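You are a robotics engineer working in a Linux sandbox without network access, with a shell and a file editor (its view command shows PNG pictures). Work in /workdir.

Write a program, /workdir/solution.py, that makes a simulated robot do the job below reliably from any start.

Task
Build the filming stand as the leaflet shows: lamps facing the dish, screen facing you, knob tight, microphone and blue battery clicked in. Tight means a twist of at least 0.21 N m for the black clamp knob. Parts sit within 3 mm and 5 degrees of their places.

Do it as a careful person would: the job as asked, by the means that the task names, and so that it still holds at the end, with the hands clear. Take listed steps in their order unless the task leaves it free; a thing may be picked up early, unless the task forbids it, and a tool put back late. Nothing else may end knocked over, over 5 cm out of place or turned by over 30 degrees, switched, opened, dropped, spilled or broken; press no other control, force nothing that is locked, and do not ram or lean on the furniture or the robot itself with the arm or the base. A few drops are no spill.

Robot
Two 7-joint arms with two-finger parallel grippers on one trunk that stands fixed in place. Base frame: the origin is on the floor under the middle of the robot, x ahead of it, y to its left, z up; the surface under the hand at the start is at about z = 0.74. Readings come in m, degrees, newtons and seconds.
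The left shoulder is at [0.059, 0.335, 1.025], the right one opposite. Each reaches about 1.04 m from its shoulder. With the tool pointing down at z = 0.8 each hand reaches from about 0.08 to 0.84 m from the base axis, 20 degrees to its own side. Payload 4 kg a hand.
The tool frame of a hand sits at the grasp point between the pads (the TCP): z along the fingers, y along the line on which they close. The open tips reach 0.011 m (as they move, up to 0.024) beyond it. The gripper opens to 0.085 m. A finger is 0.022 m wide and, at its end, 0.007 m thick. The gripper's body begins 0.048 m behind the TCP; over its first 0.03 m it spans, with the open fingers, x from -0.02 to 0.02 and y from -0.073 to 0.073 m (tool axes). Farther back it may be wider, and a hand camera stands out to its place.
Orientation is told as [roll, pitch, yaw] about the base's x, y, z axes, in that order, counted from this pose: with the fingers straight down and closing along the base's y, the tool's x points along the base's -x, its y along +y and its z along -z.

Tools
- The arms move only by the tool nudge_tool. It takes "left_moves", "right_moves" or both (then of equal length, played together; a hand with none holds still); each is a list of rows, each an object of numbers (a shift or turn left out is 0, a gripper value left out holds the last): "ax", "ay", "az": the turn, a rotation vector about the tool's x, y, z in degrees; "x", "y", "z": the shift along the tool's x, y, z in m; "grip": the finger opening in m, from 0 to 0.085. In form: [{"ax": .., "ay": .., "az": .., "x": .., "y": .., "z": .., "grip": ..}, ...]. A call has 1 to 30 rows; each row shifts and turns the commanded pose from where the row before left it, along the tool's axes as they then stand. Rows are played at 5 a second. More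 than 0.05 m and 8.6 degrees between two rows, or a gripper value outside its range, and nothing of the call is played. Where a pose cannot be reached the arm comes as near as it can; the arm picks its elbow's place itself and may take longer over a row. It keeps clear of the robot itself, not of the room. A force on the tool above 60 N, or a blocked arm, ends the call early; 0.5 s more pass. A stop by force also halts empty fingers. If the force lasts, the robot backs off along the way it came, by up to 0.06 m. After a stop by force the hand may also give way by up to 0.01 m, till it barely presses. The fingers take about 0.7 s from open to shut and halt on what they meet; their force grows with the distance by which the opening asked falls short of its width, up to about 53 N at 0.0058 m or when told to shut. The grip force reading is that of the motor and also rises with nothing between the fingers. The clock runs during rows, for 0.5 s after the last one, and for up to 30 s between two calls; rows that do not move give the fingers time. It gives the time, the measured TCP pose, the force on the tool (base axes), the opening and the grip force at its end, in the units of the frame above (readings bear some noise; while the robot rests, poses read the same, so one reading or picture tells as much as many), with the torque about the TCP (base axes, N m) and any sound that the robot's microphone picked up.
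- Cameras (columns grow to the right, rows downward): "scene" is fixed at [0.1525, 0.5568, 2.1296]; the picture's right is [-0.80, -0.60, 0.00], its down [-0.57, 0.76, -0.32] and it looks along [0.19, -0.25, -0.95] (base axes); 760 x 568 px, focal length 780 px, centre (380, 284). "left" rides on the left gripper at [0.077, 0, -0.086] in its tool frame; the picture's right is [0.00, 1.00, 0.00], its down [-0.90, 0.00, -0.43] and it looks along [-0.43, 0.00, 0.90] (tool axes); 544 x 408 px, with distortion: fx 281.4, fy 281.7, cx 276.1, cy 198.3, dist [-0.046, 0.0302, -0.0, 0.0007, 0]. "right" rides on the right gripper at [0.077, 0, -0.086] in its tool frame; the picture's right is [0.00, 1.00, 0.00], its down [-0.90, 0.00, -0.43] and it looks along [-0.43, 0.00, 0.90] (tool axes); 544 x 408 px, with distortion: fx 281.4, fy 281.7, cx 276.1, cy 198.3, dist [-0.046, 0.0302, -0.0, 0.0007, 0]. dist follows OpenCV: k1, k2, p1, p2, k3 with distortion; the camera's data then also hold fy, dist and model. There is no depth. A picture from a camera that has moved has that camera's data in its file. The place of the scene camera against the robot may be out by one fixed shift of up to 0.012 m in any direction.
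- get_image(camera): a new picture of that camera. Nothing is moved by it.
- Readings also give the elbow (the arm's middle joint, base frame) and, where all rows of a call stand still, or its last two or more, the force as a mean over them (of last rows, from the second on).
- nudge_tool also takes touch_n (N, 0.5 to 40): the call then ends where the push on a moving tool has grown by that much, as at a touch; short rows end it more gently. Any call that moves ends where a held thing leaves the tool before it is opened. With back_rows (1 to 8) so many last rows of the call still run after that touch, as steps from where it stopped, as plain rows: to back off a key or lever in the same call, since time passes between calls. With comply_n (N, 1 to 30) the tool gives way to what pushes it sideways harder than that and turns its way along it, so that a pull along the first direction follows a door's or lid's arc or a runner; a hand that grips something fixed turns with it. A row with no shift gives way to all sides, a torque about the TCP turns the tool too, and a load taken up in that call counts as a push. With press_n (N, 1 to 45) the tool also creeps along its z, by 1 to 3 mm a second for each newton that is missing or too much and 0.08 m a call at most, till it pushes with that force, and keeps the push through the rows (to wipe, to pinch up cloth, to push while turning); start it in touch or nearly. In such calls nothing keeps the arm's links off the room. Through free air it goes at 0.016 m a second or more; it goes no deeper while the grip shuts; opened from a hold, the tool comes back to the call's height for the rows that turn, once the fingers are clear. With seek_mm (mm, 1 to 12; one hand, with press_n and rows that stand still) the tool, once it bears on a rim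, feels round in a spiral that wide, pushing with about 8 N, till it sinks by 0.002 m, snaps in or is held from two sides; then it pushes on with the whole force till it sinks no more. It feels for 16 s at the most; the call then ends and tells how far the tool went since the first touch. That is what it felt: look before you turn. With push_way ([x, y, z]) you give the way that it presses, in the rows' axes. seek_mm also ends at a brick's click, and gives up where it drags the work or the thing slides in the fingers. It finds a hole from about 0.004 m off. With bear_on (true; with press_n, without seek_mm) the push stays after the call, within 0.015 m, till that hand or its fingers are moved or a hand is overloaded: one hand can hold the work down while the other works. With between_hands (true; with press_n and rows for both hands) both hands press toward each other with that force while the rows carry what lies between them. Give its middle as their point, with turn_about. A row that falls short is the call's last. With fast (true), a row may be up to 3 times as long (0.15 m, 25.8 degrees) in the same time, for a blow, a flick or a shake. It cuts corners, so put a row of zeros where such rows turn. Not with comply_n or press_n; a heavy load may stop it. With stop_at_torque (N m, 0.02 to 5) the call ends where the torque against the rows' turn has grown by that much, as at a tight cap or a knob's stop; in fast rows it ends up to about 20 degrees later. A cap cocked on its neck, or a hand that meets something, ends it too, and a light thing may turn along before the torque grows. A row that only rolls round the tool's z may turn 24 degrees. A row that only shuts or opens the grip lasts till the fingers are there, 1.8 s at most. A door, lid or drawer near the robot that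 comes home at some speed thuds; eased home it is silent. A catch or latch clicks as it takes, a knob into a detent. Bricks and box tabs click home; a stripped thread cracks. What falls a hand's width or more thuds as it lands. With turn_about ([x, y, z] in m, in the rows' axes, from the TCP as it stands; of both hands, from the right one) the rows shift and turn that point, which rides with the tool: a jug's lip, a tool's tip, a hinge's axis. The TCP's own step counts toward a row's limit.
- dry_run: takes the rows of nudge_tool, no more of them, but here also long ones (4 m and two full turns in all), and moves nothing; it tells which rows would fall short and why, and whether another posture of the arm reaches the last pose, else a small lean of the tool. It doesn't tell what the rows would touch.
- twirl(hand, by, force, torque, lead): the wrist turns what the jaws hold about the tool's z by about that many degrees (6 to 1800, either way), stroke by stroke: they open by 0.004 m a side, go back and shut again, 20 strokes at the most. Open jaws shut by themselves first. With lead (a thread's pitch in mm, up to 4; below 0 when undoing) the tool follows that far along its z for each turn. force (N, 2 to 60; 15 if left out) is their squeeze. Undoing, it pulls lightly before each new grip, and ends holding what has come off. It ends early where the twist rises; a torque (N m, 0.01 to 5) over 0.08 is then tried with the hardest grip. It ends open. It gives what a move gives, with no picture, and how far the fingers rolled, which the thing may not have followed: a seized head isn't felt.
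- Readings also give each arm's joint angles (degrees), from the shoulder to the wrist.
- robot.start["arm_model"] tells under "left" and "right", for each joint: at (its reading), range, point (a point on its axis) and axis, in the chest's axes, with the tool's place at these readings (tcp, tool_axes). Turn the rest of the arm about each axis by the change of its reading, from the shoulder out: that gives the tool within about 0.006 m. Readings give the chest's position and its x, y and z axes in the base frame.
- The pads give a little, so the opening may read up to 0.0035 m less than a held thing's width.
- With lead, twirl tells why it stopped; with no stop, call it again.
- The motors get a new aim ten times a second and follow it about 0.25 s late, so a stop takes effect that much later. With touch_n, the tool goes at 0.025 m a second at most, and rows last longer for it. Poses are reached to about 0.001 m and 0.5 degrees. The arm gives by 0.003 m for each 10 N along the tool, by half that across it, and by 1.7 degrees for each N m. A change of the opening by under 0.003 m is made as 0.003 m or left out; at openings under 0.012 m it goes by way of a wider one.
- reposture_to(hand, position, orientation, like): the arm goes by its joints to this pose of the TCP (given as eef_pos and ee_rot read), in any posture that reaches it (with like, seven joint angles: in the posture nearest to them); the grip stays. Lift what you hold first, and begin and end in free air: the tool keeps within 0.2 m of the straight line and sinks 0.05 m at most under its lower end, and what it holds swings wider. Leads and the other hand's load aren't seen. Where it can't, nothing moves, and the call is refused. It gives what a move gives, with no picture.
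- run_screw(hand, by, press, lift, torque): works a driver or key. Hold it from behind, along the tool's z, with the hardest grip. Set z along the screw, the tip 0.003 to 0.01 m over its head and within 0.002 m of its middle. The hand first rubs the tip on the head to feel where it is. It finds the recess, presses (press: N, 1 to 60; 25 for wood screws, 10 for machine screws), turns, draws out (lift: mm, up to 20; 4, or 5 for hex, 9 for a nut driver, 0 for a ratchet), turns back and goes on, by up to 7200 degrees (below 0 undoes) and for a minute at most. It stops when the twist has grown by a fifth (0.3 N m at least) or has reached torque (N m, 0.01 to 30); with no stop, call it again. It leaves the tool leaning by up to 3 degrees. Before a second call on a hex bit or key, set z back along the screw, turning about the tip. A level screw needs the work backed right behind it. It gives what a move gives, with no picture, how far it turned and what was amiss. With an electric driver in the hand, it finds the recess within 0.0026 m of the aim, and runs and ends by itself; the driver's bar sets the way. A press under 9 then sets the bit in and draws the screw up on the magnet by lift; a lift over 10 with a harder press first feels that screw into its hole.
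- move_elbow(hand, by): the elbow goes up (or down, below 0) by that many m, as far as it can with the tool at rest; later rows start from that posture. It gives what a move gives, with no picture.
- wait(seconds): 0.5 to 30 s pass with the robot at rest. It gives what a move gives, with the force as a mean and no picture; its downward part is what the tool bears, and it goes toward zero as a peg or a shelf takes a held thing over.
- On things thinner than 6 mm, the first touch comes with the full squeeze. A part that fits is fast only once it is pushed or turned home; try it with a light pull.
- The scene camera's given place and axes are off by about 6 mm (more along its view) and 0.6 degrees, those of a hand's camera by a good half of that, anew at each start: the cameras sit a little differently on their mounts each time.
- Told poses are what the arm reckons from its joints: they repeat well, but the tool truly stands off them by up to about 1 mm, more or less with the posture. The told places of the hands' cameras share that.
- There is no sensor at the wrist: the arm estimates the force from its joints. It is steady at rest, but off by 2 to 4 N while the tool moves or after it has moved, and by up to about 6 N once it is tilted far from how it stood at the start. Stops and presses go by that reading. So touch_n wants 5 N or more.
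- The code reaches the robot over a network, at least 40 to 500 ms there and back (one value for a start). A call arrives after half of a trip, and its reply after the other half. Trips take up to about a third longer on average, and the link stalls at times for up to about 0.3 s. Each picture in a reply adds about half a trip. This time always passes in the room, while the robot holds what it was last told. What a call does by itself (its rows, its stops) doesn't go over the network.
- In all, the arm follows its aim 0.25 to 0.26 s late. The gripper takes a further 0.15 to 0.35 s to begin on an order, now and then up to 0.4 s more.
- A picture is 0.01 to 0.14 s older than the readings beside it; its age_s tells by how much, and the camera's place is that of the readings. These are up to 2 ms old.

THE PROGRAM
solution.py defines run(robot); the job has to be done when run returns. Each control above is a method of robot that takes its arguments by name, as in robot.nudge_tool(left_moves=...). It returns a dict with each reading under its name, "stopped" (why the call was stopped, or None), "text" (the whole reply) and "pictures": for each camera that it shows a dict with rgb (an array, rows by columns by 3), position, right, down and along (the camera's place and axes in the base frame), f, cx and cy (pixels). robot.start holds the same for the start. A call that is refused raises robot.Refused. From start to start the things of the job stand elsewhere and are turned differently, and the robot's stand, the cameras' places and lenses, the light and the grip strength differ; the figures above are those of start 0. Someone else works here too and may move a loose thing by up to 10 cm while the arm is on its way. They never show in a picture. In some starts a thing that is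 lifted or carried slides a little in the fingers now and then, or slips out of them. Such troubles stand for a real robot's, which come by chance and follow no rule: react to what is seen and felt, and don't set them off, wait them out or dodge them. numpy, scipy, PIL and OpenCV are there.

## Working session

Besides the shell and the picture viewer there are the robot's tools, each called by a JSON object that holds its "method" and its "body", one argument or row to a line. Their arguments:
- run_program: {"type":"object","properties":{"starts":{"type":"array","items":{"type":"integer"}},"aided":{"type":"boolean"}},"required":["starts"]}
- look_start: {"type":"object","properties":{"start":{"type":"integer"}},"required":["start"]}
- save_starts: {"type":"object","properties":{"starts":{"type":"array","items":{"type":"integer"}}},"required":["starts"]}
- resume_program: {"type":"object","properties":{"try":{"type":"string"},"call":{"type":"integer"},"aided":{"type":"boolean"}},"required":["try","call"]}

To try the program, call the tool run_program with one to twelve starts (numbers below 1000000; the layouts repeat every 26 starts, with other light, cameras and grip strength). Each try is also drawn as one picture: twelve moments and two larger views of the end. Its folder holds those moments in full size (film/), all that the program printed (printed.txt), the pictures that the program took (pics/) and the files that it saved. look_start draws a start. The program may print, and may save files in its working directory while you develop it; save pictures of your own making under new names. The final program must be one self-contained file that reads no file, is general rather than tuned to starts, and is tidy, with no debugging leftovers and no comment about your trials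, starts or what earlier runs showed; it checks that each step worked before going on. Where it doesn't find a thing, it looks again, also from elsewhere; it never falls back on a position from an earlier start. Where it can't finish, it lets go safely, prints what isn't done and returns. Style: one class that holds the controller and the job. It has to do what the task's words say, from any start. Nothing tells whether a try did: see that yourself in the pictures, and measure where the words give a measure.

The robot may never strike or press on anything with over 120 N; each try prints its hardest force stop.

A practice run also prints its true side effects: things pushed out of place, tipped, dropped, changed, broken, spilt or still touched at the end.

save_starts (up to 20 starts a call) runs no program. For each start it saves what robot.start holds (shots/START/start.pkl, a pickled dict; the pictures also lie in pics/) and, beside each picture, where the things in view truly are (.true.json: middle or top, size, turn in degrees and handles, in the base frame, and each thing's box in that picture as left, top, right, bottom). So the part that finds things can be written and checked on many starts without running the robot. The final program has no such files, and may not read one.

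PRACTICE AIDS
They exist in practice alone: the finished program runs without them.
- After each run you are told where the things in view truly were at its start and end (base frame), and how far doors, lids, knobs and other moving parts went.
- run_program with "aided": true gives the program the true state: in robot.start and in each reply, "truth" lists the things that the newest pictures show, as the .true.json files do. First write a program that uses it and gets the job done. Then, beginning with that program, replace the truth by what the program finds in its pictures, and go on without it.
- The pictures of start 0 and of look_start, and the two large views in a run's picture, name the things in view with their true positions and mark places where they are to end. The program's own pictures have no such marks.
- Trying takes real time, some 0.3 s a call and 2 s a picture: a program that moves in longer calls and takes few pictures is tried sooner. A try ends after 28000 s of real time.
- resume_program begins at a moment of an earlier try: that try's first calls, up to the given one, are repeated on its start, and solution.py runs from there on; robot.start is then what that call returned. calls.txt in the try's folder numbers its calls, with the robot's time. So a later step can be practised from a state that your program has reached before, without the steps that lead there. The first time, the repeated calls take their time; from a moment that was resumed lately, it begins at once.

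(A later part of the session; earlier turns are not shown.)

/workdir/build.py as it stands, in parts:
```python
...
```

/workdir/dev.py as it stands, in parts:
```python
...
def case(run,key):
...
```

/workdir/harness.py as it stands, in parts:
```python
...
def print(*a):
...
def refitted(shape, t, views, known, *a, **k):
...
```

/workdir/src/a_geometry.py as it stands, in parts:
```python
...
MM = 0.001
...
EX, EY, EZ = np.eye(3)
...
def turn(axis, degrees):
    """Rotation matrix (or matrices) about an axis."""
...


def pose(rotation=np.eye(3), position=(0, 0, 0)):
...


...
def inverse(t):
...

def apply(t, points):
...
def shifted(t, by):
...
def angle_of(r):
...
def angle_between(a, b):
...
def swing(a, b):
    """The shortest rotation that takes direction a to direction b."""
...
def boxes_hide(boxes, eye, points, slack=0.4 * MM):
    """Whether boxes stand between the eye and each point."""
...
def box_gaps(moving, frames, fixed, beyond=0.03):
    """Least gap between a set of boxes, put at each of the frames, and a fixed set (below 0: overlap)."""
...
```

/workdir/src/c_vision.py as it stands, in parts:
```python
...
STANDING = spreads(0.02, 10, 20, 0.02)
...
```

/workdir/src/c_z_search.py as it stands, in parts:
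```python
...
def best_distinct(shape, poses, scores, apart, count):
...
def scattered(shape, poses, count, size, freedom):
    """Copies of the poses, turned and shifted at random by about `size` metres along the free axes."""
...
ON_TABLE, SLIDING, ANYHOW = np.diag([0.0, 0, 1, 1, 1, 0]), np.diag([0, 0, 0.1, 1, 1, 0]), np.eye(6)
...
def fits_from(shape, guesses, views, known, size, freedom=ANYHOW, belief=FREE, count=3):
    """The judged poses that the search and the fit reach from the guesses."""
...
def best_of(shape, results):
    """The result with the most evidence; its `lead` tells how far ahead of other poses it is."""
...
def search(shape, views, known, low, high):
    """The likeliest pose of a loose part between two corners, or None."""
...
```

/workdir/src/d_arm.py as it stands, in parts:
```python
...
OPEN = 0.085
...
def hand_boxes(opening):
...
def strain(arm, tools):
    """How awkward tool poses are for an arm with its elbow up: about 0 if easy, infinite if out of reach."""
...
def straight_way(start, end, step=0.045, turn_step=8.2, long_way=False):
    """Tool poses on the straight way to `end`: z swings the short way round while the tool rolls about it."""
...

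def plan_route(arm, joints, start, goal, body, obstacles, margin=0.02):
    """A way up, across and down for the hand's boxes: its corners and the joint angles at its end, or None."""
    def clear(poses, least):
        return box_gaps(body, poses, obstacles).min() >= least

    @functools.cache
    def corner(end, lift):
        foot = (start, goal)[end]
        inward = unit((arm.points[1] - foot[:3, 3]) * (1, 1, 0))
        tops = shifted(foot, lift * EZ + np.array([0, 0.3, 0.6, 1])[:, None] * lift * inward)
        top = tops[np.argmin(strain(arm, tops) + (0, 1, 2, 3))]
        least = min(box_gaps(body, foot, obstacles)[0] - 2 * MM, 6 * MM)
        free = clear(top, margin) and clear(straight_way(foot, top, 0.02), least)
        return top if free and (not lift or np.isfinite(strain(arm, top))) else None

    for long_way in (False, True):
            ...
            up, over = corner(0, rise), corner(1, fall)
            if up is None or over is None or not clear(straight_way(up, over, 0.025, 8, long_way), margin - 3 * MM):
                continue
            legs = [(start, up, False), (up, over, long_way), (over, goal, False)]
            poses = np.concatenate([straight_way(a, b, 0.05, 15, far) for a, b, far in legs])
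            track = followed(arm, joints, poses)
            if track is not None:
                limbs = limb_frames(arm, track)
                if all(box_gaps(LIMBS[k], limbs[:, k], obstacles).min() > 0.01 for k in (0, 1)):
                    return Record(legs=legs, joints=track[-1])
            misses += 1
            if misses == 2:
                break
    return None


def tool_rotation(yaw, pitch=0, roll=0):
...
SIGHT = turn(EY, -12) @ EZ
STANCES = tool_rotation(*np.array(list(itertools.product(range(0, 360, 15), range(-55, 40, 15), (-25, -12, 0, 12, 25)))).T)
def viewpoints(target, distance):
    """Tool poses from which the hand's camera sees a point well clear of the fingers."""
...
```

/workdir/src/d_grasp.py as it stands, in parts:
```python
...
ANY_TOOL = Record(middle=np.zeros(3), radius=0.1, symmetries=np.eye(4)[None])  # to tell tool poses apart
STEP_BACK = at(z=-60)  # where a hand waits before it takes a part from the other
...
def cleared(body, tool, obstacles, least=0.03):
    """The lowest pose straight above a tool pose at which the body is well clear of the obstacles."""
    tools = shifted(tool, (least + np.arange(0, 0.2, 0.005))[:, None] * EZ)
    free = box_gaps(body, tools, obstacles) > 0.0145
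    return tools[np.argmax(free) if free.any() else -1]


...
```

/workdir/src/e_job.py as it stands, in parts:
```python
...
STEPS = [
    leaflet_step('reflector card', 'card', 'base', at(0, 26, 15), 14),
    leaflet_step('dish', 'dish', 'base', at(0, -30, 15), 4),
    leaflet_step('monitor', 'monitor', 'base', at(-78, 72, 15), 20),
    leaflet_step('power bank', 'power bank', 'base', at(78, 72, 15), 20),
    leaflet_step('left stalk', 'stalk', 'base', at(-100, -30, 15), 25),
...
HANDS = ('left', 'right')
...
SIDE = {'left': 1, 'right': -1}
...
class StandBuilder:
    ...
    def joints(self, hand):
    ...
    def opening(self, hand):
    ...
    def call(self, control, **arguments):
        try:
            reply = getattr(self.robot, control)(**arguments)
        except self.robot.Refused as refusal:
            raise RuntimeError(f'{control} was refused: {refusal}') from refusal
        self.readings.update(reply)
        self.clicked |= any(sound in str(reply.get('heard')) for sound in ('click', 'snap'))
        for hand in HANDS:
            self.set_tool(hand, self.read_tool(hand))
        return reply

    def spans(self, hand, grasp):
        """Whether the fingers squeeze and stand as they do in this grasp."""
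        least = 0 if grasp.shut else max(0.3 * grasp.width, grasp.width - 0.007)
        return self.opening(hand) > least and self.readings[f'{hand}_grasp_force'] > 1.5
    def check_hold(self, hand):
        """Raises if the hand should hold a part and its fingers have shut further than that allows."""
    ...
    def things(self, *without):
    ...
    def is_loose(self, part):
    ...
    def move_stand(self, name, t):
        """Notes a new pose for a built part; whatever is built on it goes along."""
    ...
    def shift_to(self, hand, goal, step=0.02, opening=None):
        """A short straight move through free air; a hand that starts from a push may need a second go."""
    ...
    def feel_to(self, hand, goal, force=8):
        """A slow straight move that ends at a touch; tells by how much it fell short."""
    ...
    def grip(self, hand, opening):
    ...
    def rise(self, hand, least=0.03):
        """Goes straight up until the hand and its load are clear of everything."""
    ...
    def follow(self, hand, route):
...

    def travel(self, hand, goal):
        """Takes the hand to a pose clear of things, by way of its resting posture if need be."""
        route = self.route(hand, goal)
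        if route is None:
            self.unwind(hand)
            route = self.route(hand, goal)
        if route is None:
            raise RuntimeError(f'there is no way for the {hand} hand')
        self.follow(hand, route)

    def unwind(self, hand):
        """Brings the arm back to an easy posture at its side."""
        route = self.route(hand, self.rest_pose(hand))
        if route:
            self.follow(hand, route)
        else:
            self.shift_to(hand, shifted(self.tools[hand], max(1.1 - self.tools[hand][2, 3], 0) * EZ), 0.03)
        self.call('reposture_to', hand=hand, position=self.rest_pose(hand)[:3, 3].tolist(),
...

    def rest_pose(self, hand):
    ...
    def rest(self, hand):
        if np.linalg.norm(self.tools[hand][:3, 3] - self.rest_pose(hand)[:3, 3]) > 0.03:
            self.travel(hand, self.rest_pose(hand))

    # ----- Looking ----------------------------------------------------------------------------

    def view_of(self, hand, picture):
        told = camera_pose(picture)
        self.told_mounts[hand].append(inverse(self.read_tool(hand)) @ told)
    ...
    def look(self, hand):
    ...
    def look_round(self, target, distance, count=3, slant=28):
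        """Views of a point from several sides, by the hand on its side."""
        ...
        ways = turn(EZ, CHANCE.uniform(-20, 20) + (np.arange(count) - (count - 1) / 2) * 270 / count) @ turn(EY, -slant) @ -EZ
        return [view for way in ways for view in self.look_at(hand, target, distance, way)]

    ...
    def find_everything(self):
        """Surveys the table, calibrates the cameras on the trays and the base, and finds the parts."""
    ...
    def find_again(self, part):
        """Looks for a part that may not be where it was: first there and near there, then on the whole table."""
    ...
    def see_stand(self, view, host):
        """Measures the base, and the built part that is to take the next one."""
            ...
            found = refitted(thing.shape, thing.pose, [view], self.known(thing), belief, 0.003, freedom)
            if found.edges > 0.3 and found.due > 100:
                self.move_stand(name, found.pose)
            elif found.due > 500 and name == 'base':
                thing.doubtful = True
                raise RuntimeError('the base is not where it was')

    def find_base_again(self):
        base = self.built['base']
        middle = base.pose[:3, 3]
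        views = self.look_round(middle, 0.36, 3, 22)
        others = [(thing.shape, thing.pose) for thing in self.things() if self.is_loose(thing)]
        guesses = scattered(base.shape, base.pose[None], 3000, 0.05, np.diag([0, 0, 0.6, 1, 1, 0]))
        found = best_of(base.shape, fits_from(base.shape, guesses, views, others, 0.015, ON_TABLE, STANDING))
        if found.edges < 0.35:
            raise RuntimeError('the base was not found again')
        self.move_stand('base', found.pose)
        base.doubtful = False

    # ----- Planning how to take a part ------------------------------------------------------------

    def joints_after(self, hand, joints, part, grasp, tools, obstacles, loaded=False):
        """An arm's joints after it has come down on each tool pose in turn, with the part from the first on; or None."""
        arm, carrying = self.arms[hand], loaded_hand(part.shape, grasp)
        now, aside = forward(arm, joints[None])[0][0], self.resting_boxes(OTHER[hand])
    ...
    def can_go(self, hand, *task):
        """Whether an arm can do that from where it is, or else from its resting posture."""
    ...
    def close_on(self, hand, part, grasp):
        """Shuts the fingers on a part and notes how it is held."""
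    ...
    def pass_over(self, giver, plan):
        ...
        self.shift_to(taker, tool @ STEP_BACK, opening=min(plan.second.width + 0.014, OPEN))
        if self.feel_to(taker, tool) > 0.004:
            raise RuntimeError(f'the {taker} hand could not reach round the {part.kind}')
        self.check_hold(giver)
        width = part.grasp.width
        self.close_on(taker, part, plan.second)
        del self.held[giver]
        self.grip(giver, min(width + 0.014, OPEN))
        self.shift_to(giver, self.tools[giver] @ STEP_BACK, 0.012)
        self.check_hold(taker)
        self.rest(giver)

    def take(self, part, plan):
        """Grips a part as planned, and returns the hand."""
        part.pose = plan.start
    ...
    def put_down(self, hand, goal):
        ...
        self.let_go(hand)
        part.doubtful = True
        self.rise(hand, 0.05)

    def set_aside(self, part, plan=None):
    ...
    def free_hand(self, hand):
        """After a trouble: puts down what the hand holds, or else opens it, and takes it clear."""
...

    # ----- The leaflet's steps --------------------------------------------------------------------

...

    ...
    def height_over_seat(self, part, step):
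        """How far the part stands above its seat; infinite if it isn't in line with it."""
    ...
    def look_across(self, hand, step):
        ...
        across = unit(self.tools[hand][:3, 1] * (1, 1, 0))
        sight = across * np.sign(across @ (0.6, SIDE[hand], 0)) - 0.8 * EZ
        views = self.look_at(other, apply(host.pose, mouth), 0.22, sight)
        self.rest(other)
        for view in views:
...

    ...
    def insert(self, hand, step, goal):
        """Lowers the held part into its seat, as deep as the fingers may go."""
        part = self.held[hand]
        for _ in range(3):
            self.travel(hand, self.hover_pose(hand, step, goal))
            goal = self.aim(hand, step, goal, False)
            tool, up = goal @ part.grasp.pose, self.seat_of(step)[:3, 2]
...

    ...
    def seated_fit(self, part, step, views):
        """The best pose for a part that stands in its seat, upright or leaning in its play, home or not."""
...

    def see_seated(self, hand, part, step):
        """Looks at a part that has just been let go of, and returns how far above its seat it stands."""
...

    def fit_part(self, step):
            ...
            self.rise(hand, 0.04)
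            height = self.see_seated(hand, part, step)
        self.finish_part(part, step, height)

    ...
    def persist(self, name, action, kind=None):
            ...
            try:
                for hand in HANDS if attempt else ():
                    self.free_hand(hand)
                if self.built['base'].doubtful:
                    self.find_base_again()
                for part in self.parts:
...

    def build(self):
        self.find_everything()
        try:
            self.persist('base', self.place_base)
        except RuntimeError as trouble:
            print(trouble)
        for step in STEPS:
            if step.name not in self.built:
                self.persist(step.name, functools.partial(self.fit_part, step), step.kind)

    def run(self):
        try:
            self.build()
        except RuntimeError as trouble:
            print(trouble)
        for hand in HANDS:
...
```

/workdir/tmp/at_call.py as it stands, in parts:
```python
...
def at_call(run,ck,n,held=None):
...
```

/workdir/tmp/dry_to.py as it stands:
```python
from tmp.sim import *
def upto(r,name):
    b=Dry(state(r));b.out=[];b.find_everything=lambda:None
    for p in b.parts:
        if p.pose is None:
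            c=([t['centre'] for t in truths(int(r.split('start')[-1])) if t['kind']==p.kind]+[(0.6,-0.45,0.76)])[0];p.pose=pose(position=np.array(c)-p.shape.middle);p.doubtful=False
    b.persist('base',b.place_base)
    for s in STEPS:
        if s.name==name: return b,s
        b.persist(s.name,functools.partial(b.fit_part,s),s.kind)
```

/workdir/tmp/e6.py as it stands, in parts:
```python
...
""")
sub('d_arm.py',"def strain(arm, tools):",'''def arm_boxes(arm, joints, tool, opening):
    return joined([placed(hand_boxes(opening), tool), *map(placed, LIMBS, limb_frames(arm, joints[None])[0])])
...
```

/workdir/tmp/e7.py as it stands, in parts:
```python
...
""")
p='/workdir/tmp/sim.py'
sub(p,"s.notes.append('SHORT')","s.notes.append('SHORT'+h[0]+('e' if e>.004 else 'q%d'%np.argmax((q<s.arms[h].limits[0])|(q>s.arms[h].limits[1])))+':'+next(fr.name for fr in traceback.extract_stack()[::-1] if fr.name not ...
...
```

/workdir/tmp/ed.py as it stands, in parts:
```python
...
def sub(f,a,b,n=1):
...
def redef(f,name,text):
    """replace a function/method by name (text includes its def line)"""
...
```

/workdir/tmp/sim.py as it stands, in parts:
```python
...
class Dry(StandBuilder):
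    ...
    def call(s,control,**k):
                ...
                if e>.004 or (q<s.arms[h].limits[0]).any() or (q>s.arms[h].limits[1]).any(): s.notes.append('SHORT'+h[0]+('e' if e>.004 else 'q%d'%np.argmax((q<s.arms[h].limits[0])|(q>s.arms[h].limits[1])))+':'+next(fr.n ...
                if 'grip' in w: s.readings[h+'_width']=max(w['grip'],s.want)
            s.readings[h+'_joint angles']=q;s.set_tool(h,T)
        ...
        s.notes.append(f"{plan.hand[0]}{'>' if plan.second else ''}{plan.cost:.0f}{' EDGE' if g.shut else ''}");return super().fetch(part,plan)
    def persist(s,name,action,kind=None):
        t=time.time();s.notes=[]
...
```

```bash
cd /workdir && cp -r src tmp/src_017 && python - <<'E'
import sys; sys.path.insert(0,'tmp')
from ed import *
sub('d_arm.py',"""        tops = shifted(foot, lift * EZ + np.array([0, 0.3, 0.6, 1])[:, None] * lift * inward)
        top = tops[np.argmin(strain(arm, tops) + (0, 1, 2, 3))]
        least = min(box_gaps(body, foot, obstacles)[0] - 2 * MM, 6 * MM)
        free = clear(top, margin) and clear(straight_way(foot, top, 0.02), least)
        return top if free and (not lift or np.isfinite(strain(arm, top))) else None
""","""        shares, swings = np.transpose(SLANTS if lift else SLANTS[:1])
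        tops = shifted(foot, lift * (EZ + shares[:, None] * (turn(EZ, swings) @ inward)))
        costs = (strain(arm, tops) if lift else 0) + 3 * shares + np.abs(swings) / 50
        costs[box_gaps(body, tops, obstacles) < margin] = np.inf
        least = min(box_gaps(body, foot, obstacles)[0] - 2 * MM, 6 * MM)
        return next((top for top in tops[cheapest(costs)] if clear(straight_way(foot, top, 0.02), least)), None)
""")
sub('d_arm.py',"""

def plan_route(""","""SLANTS = [(0, 0), (0.3, 0), (0.6, 0), (1, 0), (0.5, -55), (0.5, 55)]  # of a lift: its share toward the shoulder, and how far that is swung


def plan_route(""")
sub('d_arm.py',"obstacles).min() > 0.01 for k in (0, 1)):","obstacles).min() > 2 * margin - 0.03 for k in (0, 1)):")
E
grep -n "argsort" src/*.py | cut -c1-200; grep -n "^def " src/a_geometry.py | cut -c1-90 | tr '\n' ' '; sed -n 1,25p src/a_geometry.py
```

```text
src/c_z_search.py:136:    return [views[k] for k in np.argsort(-worths)[:most] if worths[k] > 0]
src/c_z_search.py:147:    left, chosen = np.argsort(-scores)[:40 * count], []
src/d_grasp.py:156:    a, b = [np.argsort(costs)[:min(np.isfinite(costs).sum(), 500)] for costs in (first, second)]
src/d_grasp.py:158:    order = np.argsort(first[a[i]] + second[b[j]])[:40000]
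src/d_grasp.py:195:    poses = poses[np.argsort(costs)[:min(np.isfinite(costs).sum(), 600)]]
src/e_job.py:285:        order = np.argsort(costs)[:min(np.isfinite(costs).sum(), 500)]
src/e_job.py:549:        best = np.argsort(np.where(gaps > 0.01, costs, np.inf))[:min(np.sum(gaps > 0.01), most)]
src/e_job.py:655:            for k in np.argsort(costs)[:12]:
src/e_job.py:817:        mouth = mouth[np.argsort(np.linalg.norm(mouth - apply(self.seat_of(step), step.depth * EZ), axis=1))[:80]]
src/e_job.py:933:        for h, k in zip(*np.unravel_index(np.argsort(costs, None)[:min(np.isfinite(costs).sum(), 30)], costs.shape)):
24:def unit(v): 29:def turn(axis, degrees): 36:def pose(rotation=np.eye(3), position=(0, 0, 0)): 43:def at(x=0, y=0, z=0, yaw=0): 48:def inverse(t): 53:def apply(t, points): 57:def shifted(t, by): 61:def twisted(t, change, about): 67:def rotation_vector(r): 71:def angle_of(r): 75:def angle_between(a, b): 79:def swing(a, b): 87:def heading(v): 91:def wrapped(degrees): 114:def paint_table(hues, saturations, values): 127:def block(width, depth, bottom, top, x=0, y=0): 131:def filled_cells(blocks, pockets): 143:def cell_edges(cuts, solid): 161:def merged_cells(cuts, solid): 175:def face_points(low, high, step): 184:def lathe(profile, paints=None, x=0, y=0, cores=(), facets=36): 190:def lathe_surface(body, paint, step): 221:def patch(centre, across, up, paint, oval=False): 227:def patch_surface(mark, step): 238:def under_patch(mark, points): 244:def drum_boxes(radius, bottom, top, x=0, y=0): 250:def box_set(boxes): 256:def as_box(ends): 260:def within(points, boxes): 267:def lit_sides(middles, normal, other, kind, blocks, rims_above): 277:def make_shape(paint, blocks=(), pockets=(), lathes=(), patches=(), step=2.5, floor=0, 327:def placed(boxes, t): 331:def some(boxes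, which): 335:def joined(sets): 340:def box_entries(boxes, eye, points, slack): 353:def boxes_hold(boxes, points, slack=0): 358:def boxes_hide(boxes, eye, points, slack=0.4 * MM): 363:def drums_hide(drums, eye, points, slack=0.4 * MM): 379:def shape_hides(shape, t, eye, points): 385:def box_gaps(moving, frames, fixed, beyond=0.03): """Builds the filming stand of the leaflet with two arms and their hand cameras.

Every part has a small solid model.  The models are fitted to the edges and colours in the
pictures, grasps are planned against them, and each part is looked at again before it is
taken, while it is held and after it has been put in its place.
"""
import functools
import itertools
from types import SimpleNamespace as Record

import cv2
import numpy as np
from scipy.spatial.transform import Rotation

MM = 0.001
TABLE = 0.74
EX, EY, EZ = np.eye(3)


# ---------------------------------------------------------------------------------------------
# Poses are 4 x 4 matrices in metres; angles are in degrees unless a name says otherwise.
# ---------------------------------------------------------------------------------------------

def unit(v):
    v = np.asarray(v, float)
```

```bash
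cd /workdir && cat > tmp/t2.py <<'E'
from dev import *
import re
rows=[]
for f in glob.glob('runs/017*/log.txt'):
    for l in open(f):
        m=re.search(r'~ (\S+)_see_stand_base .*due=(\d+) e=(\S+) c=(\S+)',l)
        if m and int(m[2])>500: rows.append((float(m[3]),float(m[4]),f.split('/')[1],m[1]))
rows.sort();print(len(rows),np.percentile([r[0] for r in rows],[0,1,5,25,50]),np.percentile([r[1] for r in rows],[0,1,5,25,50]))
rng=np.random.default_rng(0)
for e,c,run,key in rows[:6]+rows[100::70]:
    k=case(run,key);out=[]
    for d in (0.012,0.03,0.03,0.07,0.07):
        s=d*(turn(EZ,rng.uniform(0,360))@EX)
        ch=pose(position=s)
        known=[(sh,ch@t if np.abs((inverse(k.t)@t)[:2,3]).max()<.125 else t) for sh,t in k.known]
        f=refitted(k.shape,ch@k.t,k.views,known,*k.args,**k.kw);out.append(f'{f.edges:.2f}/{f.colours:.2f}')
    print(run,key,e,c,out)
E
python tmp/t2.py
```

```text
424 [0.28 0.32 0.38 0.47 0.55] [0.49 0.61 0.7  0.79 0.85]
017_start80 0486_170 0.28 0.79 ['0.15/0.65', '0.09/0.44', '0.09/0.49', '0.07/0.34', '0.12/0.25']
017_start101 0201_034 0.3 0.76 ['0.16/0.72', '0.05/0.55', '0.13/0.50', '0.02/0.02', '0.05/0.25']
017_start80 0215_056 0.31 0.71 ['0.35/0.69', '0.15/0.55', '0.07/0.43', '0.06/0.41', '0.04/0.26']
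017_start80 0188_046 0.32 0.69 ['0.27/0.67', '0.07/0.45', '0.14/0.45', '0.10/0.34', '0.07/0.32']
017_start80 0202_051 0.32 0.72 ['0.16/0.63', '0.09/0.55', '0.05/0.42', '0.06/0.26', '0.04/0.28']
017_start80 0470_166 0.34 0.74 ['0.13/0.64', '0.13/0.57', '0.07/0.62', '0.11/0.20', '0.07/0.21']
017_start90 0244_069 0.46 0.87 ['0.26/0.79', '0.12/0.72', '0.12/0.68', '0.06/0.56', '0.18/0.76']
017_start90 0413_141 0.53 0.82 ['0.31/0.61', '0.15/0.66', '0.11/0.47', '0.10/0.37', '0.08/0.16']
017_start93 0209_042 0.56 0.94 ['0.09/0.77', '0.18/0.70', '0.08/0.66', '0.09/0.48', '0.18/0.43']
017_start90 0163_039 0.61 0.95 ['0.47/0.87', '0.21/0.69', '0.08/0.66', '0.08/0.57', '0.09/0.41']
017_start93 0349_101 0.66 0.94 ['0.31/0.82', '0.17/0.63', '0.15/0.60', '0.08/0.48', '0.07/0.35']
```

```bash
cd /workdir && python - <<'E'
import sys; sys.path.insert(0,'tmp')
from ed import *
sub('a_geometry.py','''def wrapped(degrees):''','''def cheapest(costs, most=None):
    """The places of the finite costs, from the lowest up."""
    return np.argsort(costs)[:np.isfinite(costs).sum()][:most]


def wrapped(degrees):''')
sub('d_grasp.py',"[np.argsort(costs)[:min(np.isfinite(costs).sum(), 500)] for costs in (first, second)]","cheapest(first, 500), cheapest(second, 500)")
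sub('d_grasp.py',"poses[np.argsort(costs)[:min(np.isfinite(costs).sum(), 600)]]","poses[cheapest(costs, 600)]")
sub('d_grasp.py',"""    free = box_gaps(body, tools, obstacles) > 0.0145
    return tools[np.argmax(free) if free.any() else -1]""","""    return tools[np.argmax(np.minimum(box_gaps(body, tools, obstacles), 0.0145))]""")
f='e_job.py'
sub(f,"np.argsort(costs)[:min(np.isfinite(costs).sum(), 500)]","cheapest(costs, 500)")
sub(f,"np.argsort(np.where(gaps > 0.01, costs, np.inf))[:min(np.sum(gaps > 0.01), most)]","cheapest(np.where(gaps > 0.01, costs, np.inf), most)")
sub(f,"""            for k in np.argsort(costs)[:12]:
                if np.isfinite(costs[k]) and self.can_go(""","""            for k in cheapest(costs, 12):
                if self.can_go(""")
sub(f,"np.argsort(costs, None)[:min(np.isfinite(costs).sum(), 30)]","cheapest(costs.ravel(), 30)")
redef(f,'route','''
    def route(self, hand, goals, margins=(0.02,)):
        """A route to the first of the goals that has one, with the widest of the margins that allows one; or None."""
        task = self.body(hand), self.obstacles(hand)
        routes = (plan_route(self.arms[hand], self.joints(hand), self.tools[hand], goal, *task, margin) for margin in margins for goal in goals)
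        return next(filter(None, routes), None)

    def way_out(self, hand):
        """A route to the resting pose, or else to some pose high at the arm's own side; or None."""
        rest, now = self.rest_pose(hand), self.tools[hand][:3, :3]
        goals = [pose(r, rest[:3, 3] + shift) for shift in (0, (0.1, -0.2 * SIDE[hand], 0.03))
                 for r in (rest[:3, :3], swing(now[:, 2], -EZ) @ now, now)]
        return self.route(hand, goals, (0.02, 0.012, 0.007))
''')
redef(f,'travel','''
    def travel(self, hand, goal):
        """Takes the hand to a pose clear of things, by way of its resting posture if need be."""
        route = self.route(hand, [goal], (0.02, 0.015))
        if route is None:
            self.unwind(hand)
            route = self.route(hand, [goal], (0.02, 0.015, 0.012))
        if route is None:
            raise RuntimeError(f'there is no way for the {hand} hand')
        self.follow(hand, route)
''')
sub(f,"        route = self.route(hand, self.rest_pose(hand))\n","        route = self.way_out(hand)\n")
sub(f,'''            self.travel(hand, self.rest_pose(hand))
''','''            self.travel(hand, self.rest_pose(hand))

    def freest_first(self):
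        """The hands in the order in which they can leave: an empty one first, and one that the other doesn't hem in."""
        return sorted(HANDS, key=lambda hand: (self.way_out(hand) is None, hand in self.held))
''')
redef(f,'look_at','''
    def look_at(self, hand, target, distance, sights=(-EZ,), yaw=None):
        """A list with a view of a point, taken roughly along one of the sights; empty if there is no way to take one."""
        if self.opening(hand) < OPEN - 0.005:
            self.grip(hand, OPEN)
        arm, body, obstacles = self.arms[hand], hand_boxes(OPEN), self.obstacles(hand)
        tools = np.concatenate([viewpoints(target, distance * more) for more in (1, 1.25)])
        like = self.tools[hand][:3, :3] if yaw is None else tool_rotation(yaw, -10)
        ways = tools[:, :3, :3] @ SIGHT
        costs = (0.7 * strain(arm, tools) + (np.min([angle_between(ways, sight) for sight in sights], 0) / 14) ** 2
                 + (angle_of(like.T @ tools[:, :3, :3]) / (70 if yaw is None else 20)) ** 2
                 + 2 * (np.arange(len(tools)) >= len(STANCES)))
        if yaw is None:
            costs += 8 * boxes_hide(obstacles, target - distance * ways, target - 0.03 * ways, -2 * MM)
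        order = cheapest(costs, 500)
        order = order[box_gaps(body, tools[order], obstacles) > 0.021]
        for tool in best_distinct(ANY_TOOL, tools[order], -costs[order], 0.04, 12):
            route = self.route(hand, [tool])
            if route and (not self.held or plan_route(arm, route.joints, tool, self.rest_pose(hand), body, obstacles)):
                self.follow(hand, route)
                return [self.look(hand)]
        return []
''')
sub(f,"self.look_at(hand, target, distance, way)]","self.look_at(hand, target, distance, [way])]")
sub(f,"""        sight = across * np.sign(across @ (0.6, SIDE[hand], 0)) - 0.8 * EZ
        views = self.look_at(other, apply(host.pose, mouth), 0.22, sight)
""","""        views = self.look_at(other, apply(host.pose, mouth), 0.22, [side * across - 0.8 * EZ for side in (-1, 1)])
""")
sub(f,"""            if found.edges > 0.3 and found.due > 100:
                self.move_stand(name, found.pose)
            elif found.due > 500 and name == 'base':
""","""            if found.edges > 0.3 and found.due > 100:
                self.move_stand(name, found.pose)
            elif found.edges < 0.2 and found.due > 500 and name == 'base':
""")
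redef(f,'find_base_again','''
    def find_base_again(self):
        """Looks for the base where it was and round there."""
        base = self.built['base']
        views = self.look_round(base.pose[:3, 3], 0.36, 3, 22)
        others = [(thing.shape, thing.pose) for thing in self.things() if self.is_loose(thing)]
        guesses = scattered(base.shape, base.pose[None], 3000, 0.05, np.diag([0, 0, 0.6, 1, 1, 0]))
        was, results = base.pose, []
        for t in (was, best_of(base.shape, fits_from(base.shape, guesses, views, others, 0.015, ON_TABLE, STANDING)).pose):
            self.move_stand('base', t)
            results.append(refitted(base.shape, t, views, self.known(base), STANDING, 0.003, ON_TABLE))
        found = max(results, key=lambda result: result.edges)
        base.doubtful = found.edges < 0.25
        self.move_stand('base', was if base.doubtful else found.pose)
        if base.doubtful:
            raise RuntimeError('the base was not found again')
''')
sub(f,"""        if self.feel_to(taker, tool) > 0.004:
            raise RuntimeError(f'the {taker} hand could not reach round the {part.kind}')
        self.check_hold(giver)
        width = part.grasp.width
        self.close_on(taker, part, plan.second)
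""","""        width = part.grasp.width
        try:
            if self.feel_to(taker, tool) > 0.004:
                raise RuntimeError(f'the {taker} hand could not reach round the {part.kind}')
            self.check_hold(giver)
            self.close_on(taker, part, plan.second)
        except RuntimeError:
            self.shift_to(taker, tool @ STEP_BACK, 0.012)
            raise
""")
sub(f,"""        for hand in HANDS:
            self.rise(hand, 0.05)

    def seat_of""","""        for hand in HANDS:
            self.rise(hand, 0.05)
        for hand in self.freest_first():
            self.unwind(hand)

    def seat_of""")
sub(f,'''    # ----- The leaflet's steps''','''    def clear_hands(self):
        """Frees the hands and takes them to their sides, as far as each will."""
        for hand in self.freest_first():
            try:
                self.free_hand(hand)
                self.rest(hand)
            except RuntimeError as trouble:
                print(trouble)

    # ----- The leaflet's steps''')
sub(f,"""                for hand in HANDS if attempt else ():
                    self.free_hand(hand)
                if self.built['base'].doubtful:
""","""                if attempt:
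                    self.clear_hands()
                if self.held:
                    continue
                if self.built['base'].doubtful or attempt in (2, 5):
""")
sub(f,"""        for hand in HANDS:
            try:
                self.free_hand(hand)
                self.rest(hand)
            except RuntimeError as trouble:
                print(trouble)
        undone""","""        for _ in range(3):
            self.clear_hands()
        undone""")
E
grep -n "self.route(" src/e_job.py | cut -c1-140; grep -n "def refitted" -A28 src/c_z_search.py src/c_vision.py | cut -d- -f3- | cut -c1-170
```

```text
216:        return self.route(hand, goals, (0.02, 0.012, 0.007))
244:        route = self.route(hand, [goal], (0.02, 0.015))
247:            route = self.route(hand, [goal], (0.02, 0.015, 0.012))
303:            route = self.route(hand, [tool])
src/c_z_search.py:386:def refitted(shape, t, views, known, belief, size, freedom, about=None):
    """A pose measured anew: the fit from where it was, unless a search `size` metres round it does clearly better."""
    near = judged(shape, fitted(shape, t, views, known, belief, 3, about=about), views, known)
    far = narrowed(shape, scattered(shape, t[None], 600, size, freedom), views, 0.5 * size, freedom, 1)[0]
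    far = judged(shape, fitted(shape, far, views, known, belief, about=about), views, known)
    best = far if far.evidence > near.evidence + 0.15 * abs(near.evidence) + 5 else near
    best.moved = pose_distances(shape, best.pose[None], t)[0]
    return best


def nearest_alike(shape, t, like):
    """Of the poses in which a shape looks as it does at t, the one turned most like `like`."""
    alike = t @ shape.symmetries
    t = alike[np.argmin(angle_of(inverse(like) @ alike))]
    return t @ pose(turn(EZ, heading((inverse(t) @ like)[:, 0]))) if shape.folds == ROUND else t
```

```bash
cd /workdir && python - <<'E'
import sys; sys.path.insert(0,'tmp')
from ed import *
f='e_job.py'
redef(f,'see_seated','''
    def look_in_seat(self, part, step):
        """Looks from several sides whether a part that was let go of at its seat stands in it."""
        middle = apply(self.seat_of(step), part.shape.middle)
        found = self.seated_fit(part, step, self.look_round(middle, 0.24, 3, 35))
        if found.edges > 0.3 and found.colours > 0.3:
            part.pose, part.doubtful = found.pose, False

    def see_seated(self, hand, part, step):
        """Looks at a part that has just been let go of, and returns how far above its seat it stands."""
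        part.doubtful = True
        if self.opening(hand) < OPEN - 0.005 and box_gaps(hand_boxes(OPEN), self.tools[hand], self.obstacles(hand))[0] > 0.008:
            self.grip(hand, OPEN)
        view = self.look(hand)
        self.see_stand(view, step.host)
        found = self.seated_fit(part, step, [view])
        if found.edges > 0.4 and found.colours > 0.4:
            part.pose, part.doubtful = found.pose, False
        else:
            self.look_in_seat(part, step)
        if part.doubtful:
            raise RuntimeError(f'the {part.kind} does not show in its seat')
        return self.height_over_seat(part, step)
''')
sub(f,"""            part.doubtful = True
            height = self.see_seated(hand, part, step)
            if abs(felt)""","""            height = self.see_seated(hand, part, step)
            if abs(felt)""")
redef(f,'persist','''
    def settle_doubts(self, step):
        """Looks again for the loose parts that may have moved, and for those that the step needs and were not found."""
        for part in self.parts:
            wanted = step is not None and part.kind == step.kind
            if part.doubtful and self.is_loose(part) and (wanted or part.pose is not None):
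                if wanted and part.pose is not None and np.isfinite(self.height_over_seat(part, step)):
                    self.look_in_seat(part, step)
                if part.doubtful:
                    self.find_again(part)

    def persist(self, name, action, step=None):
        """Tries an action a few times, freeing the hands and looking again after each trouble."""
        self.tried = {hand: [] for hand in HANDS}
        for attempt in range(7):
            try:
                if attempt:
                    self.clear_hands()
                if not self.held:
                    if self.built['base'].doubtful or attempt in (2, 5):
                        self.find_base_again()
                    self.settle_doubts(step)
                    return action()
            except RuntimeError as trouble:
                print(f'{name}: {trouble}')
        raise RuntimeError(f'gave up on the {name}')

    def check_stand(self):
        """Looks round the finished stand, and counts as loose what clearly no longer shows in its seat."""
        views = self.look_round(self.built['base'].pose[:3, 3] + 0.1 * EZ, 0.32, 6, 40)
        results = [self.seated_fit(self.built[step.name], step, views) for step in STEPS]
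        for step, found in zip(STEPS, results):
            if step.host not in self.built or found.due > 200 and found.edges < 0.15 and found.colours < 0.25:
                self.built.pop(step.name).doubtful = True
''')
redef(f,'build','''
    def build(self):
        self.find_everything()
        try:
            self.persist('base', self.place_base)
        except RuntimeError as trouble:
            print(trouble)
        for _ in range(2):
            for step in STEPS:
                if step.name not in self.built:
                    self.persist(step.name, functools.partial(self.fit_part, step), step)
            self.check_stand()
            if all(step.name in self.built for step in STEPS):
                break
''')
sub('/workdir/tmp/sim.py',"def persist(s,name,action,kind=None):","def check_stand(s): pass\n    def persist(s,name,action,kind=None):")
sub('/workdir/tmp/sim.py',"s.readings[h+'_width']=max(w['grip'],s.want)","s.readings[h+'_width']=max(w['grip'],s.want);s.readings[h+'_grasp_force']=40*(s.want>0)")
sub('/workdir/tmp/dry_to.py',"s.kind)","s)")
E
cat > tmp/t1.py <<'E'
from tmp.at_call import *
for run,ck,n,held,h in CASES:
    b=at_call(run,ck,n,held);t=time.time()
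    print(run,h,b.way_out(h) is not None,b.freest_first(),round(time.time()-t,1))
E
python tmp/t1.py; (time python tmp/sim.py 017_start103 017_start87) 2>&1 | cut -c1-900 & (python tmp/sim.py 017_start99 017_start101 | cut -c1-900); wait
```

```text
017_start103 left True ['left', 'right'] 0.2
017_start99 left True ['left', 'right'] 0.1
017_start101 left True ['right', 'left'] 0.1
017_start87 right False ['left', 'right'] 0.6
017_start87 left True ['left', 'right'] 0.7
017_start99 right True ['left', 'right'] 0.1
== 017_start103
The filming stand is built.
bas[to [517.8  80.8 740. ] [  0.   0. -90.] REPOSTURE] refcar[l0 x63] dis[l1 x40] mon[l0 x38] powban[l0 x47] lefsta[l0 x41] rigsta[l1 x56] leflam[r1 x75] riglam[r1 x48] lefdif[r3 x50] rigdif[r2 x42] leflambat[l2 x67] riglambat[r2 x73] col[l0 x33] boo[l0 x32] kno[l1 x71] mic[r>6 x44] cam[r1 x62] win[l1 EDGE x38] blubat[r>7 x70] clock 769 calls 346
== 017_start87
The filming stand is built.
bas[to [558.7  78.3 740. ] [  0.   0. -90.] REPOSTURE] refcar[l0 x63] dis[l1 x46] mon[l0 x38] powban[l0 x42] lefsta[l1 REPOSTURE x28] rigsta[l1 x32] leflam[l0 x40] riglam[r0 x45] lefdif[r7 EDGE x53] rigdif[r6 EDGE x67] leflambat[r3 x63] riglambat[r>7 x68] col[l1 x33] boo[l1 x52] kno[l1 x69] mic[r>6 x50] cam[r6 x101] win[l1 EDGE x71] blubat[r>8 REPOSTURE x56] clock 834 calls 360

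real	0m41.290s
user	0m40.094s
sys	0m0.341s
== 017_start99
The filming stand is built.
bas[] refcar[l0 x62] dis[l1 x51] mon[l0 x38] powban[l>5 x36] lefsta[l0 x39] rigsta[l0 x73] leflam[r0 x79] riglam[r0 x40] lefdif[r2 x42] rigdif[r2 x42] leflambat[r1 x60] riglambat[r>7 x69] col[l0 x54] boo[l1 x66] kno[l2 x59] mic[r5 x33] cam[r1 x75] win[r5 EDGE NOVIEW] blubat[r>8 x52] clock 706 calls 331
== 017_start101
The filming stand is built.
bas[to [587.5 -25.8 740. ] [  0.   0. -90.] REPOSTURE] refcar[l0 x43] dis[l1 x46] mon[l1 x38] powban[l>7 x41] lefsta[l1 x36] rigsta[l2 x32] leflam[r0 x69] riglam[r1 x48] lefdif[r3 x46] rigdif[r3 x45] leflambat[r1 x69] riglambat[r>6 NOVIEW] col[l1 NOVIEW] boo[l1 NOVIEW] kno[l4 aside knob r3 x71] mic[r5 x33] cam[r>5 x68] win[r2 EDGE x69] blubat[r>7 x68] clock 847 calls 373
```

```bash
cd /workdir && python build.py && wc -l solution.py src/*.py && ls runs | tail -20
```

```text
2840 lines
  2839 solution.py
   424 src/a_geometry.py
    70 src/b_parts.py
   275 src/c_vision.py
   400 src/c_z_search.py
   206 src/d_arm.py
   229 src/d_grasp.py
  1121 src/e_job.py
  5564 total
016_start64
016_start65
016_start67
016_start70
016_start73
016_start75
017_start101
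017_start103
017_start78
017_start80
017_start82
017_start87
017_start88
017_start90
017_start93
017_start99
018_start82
019_start82
020_start82
021_start82
```

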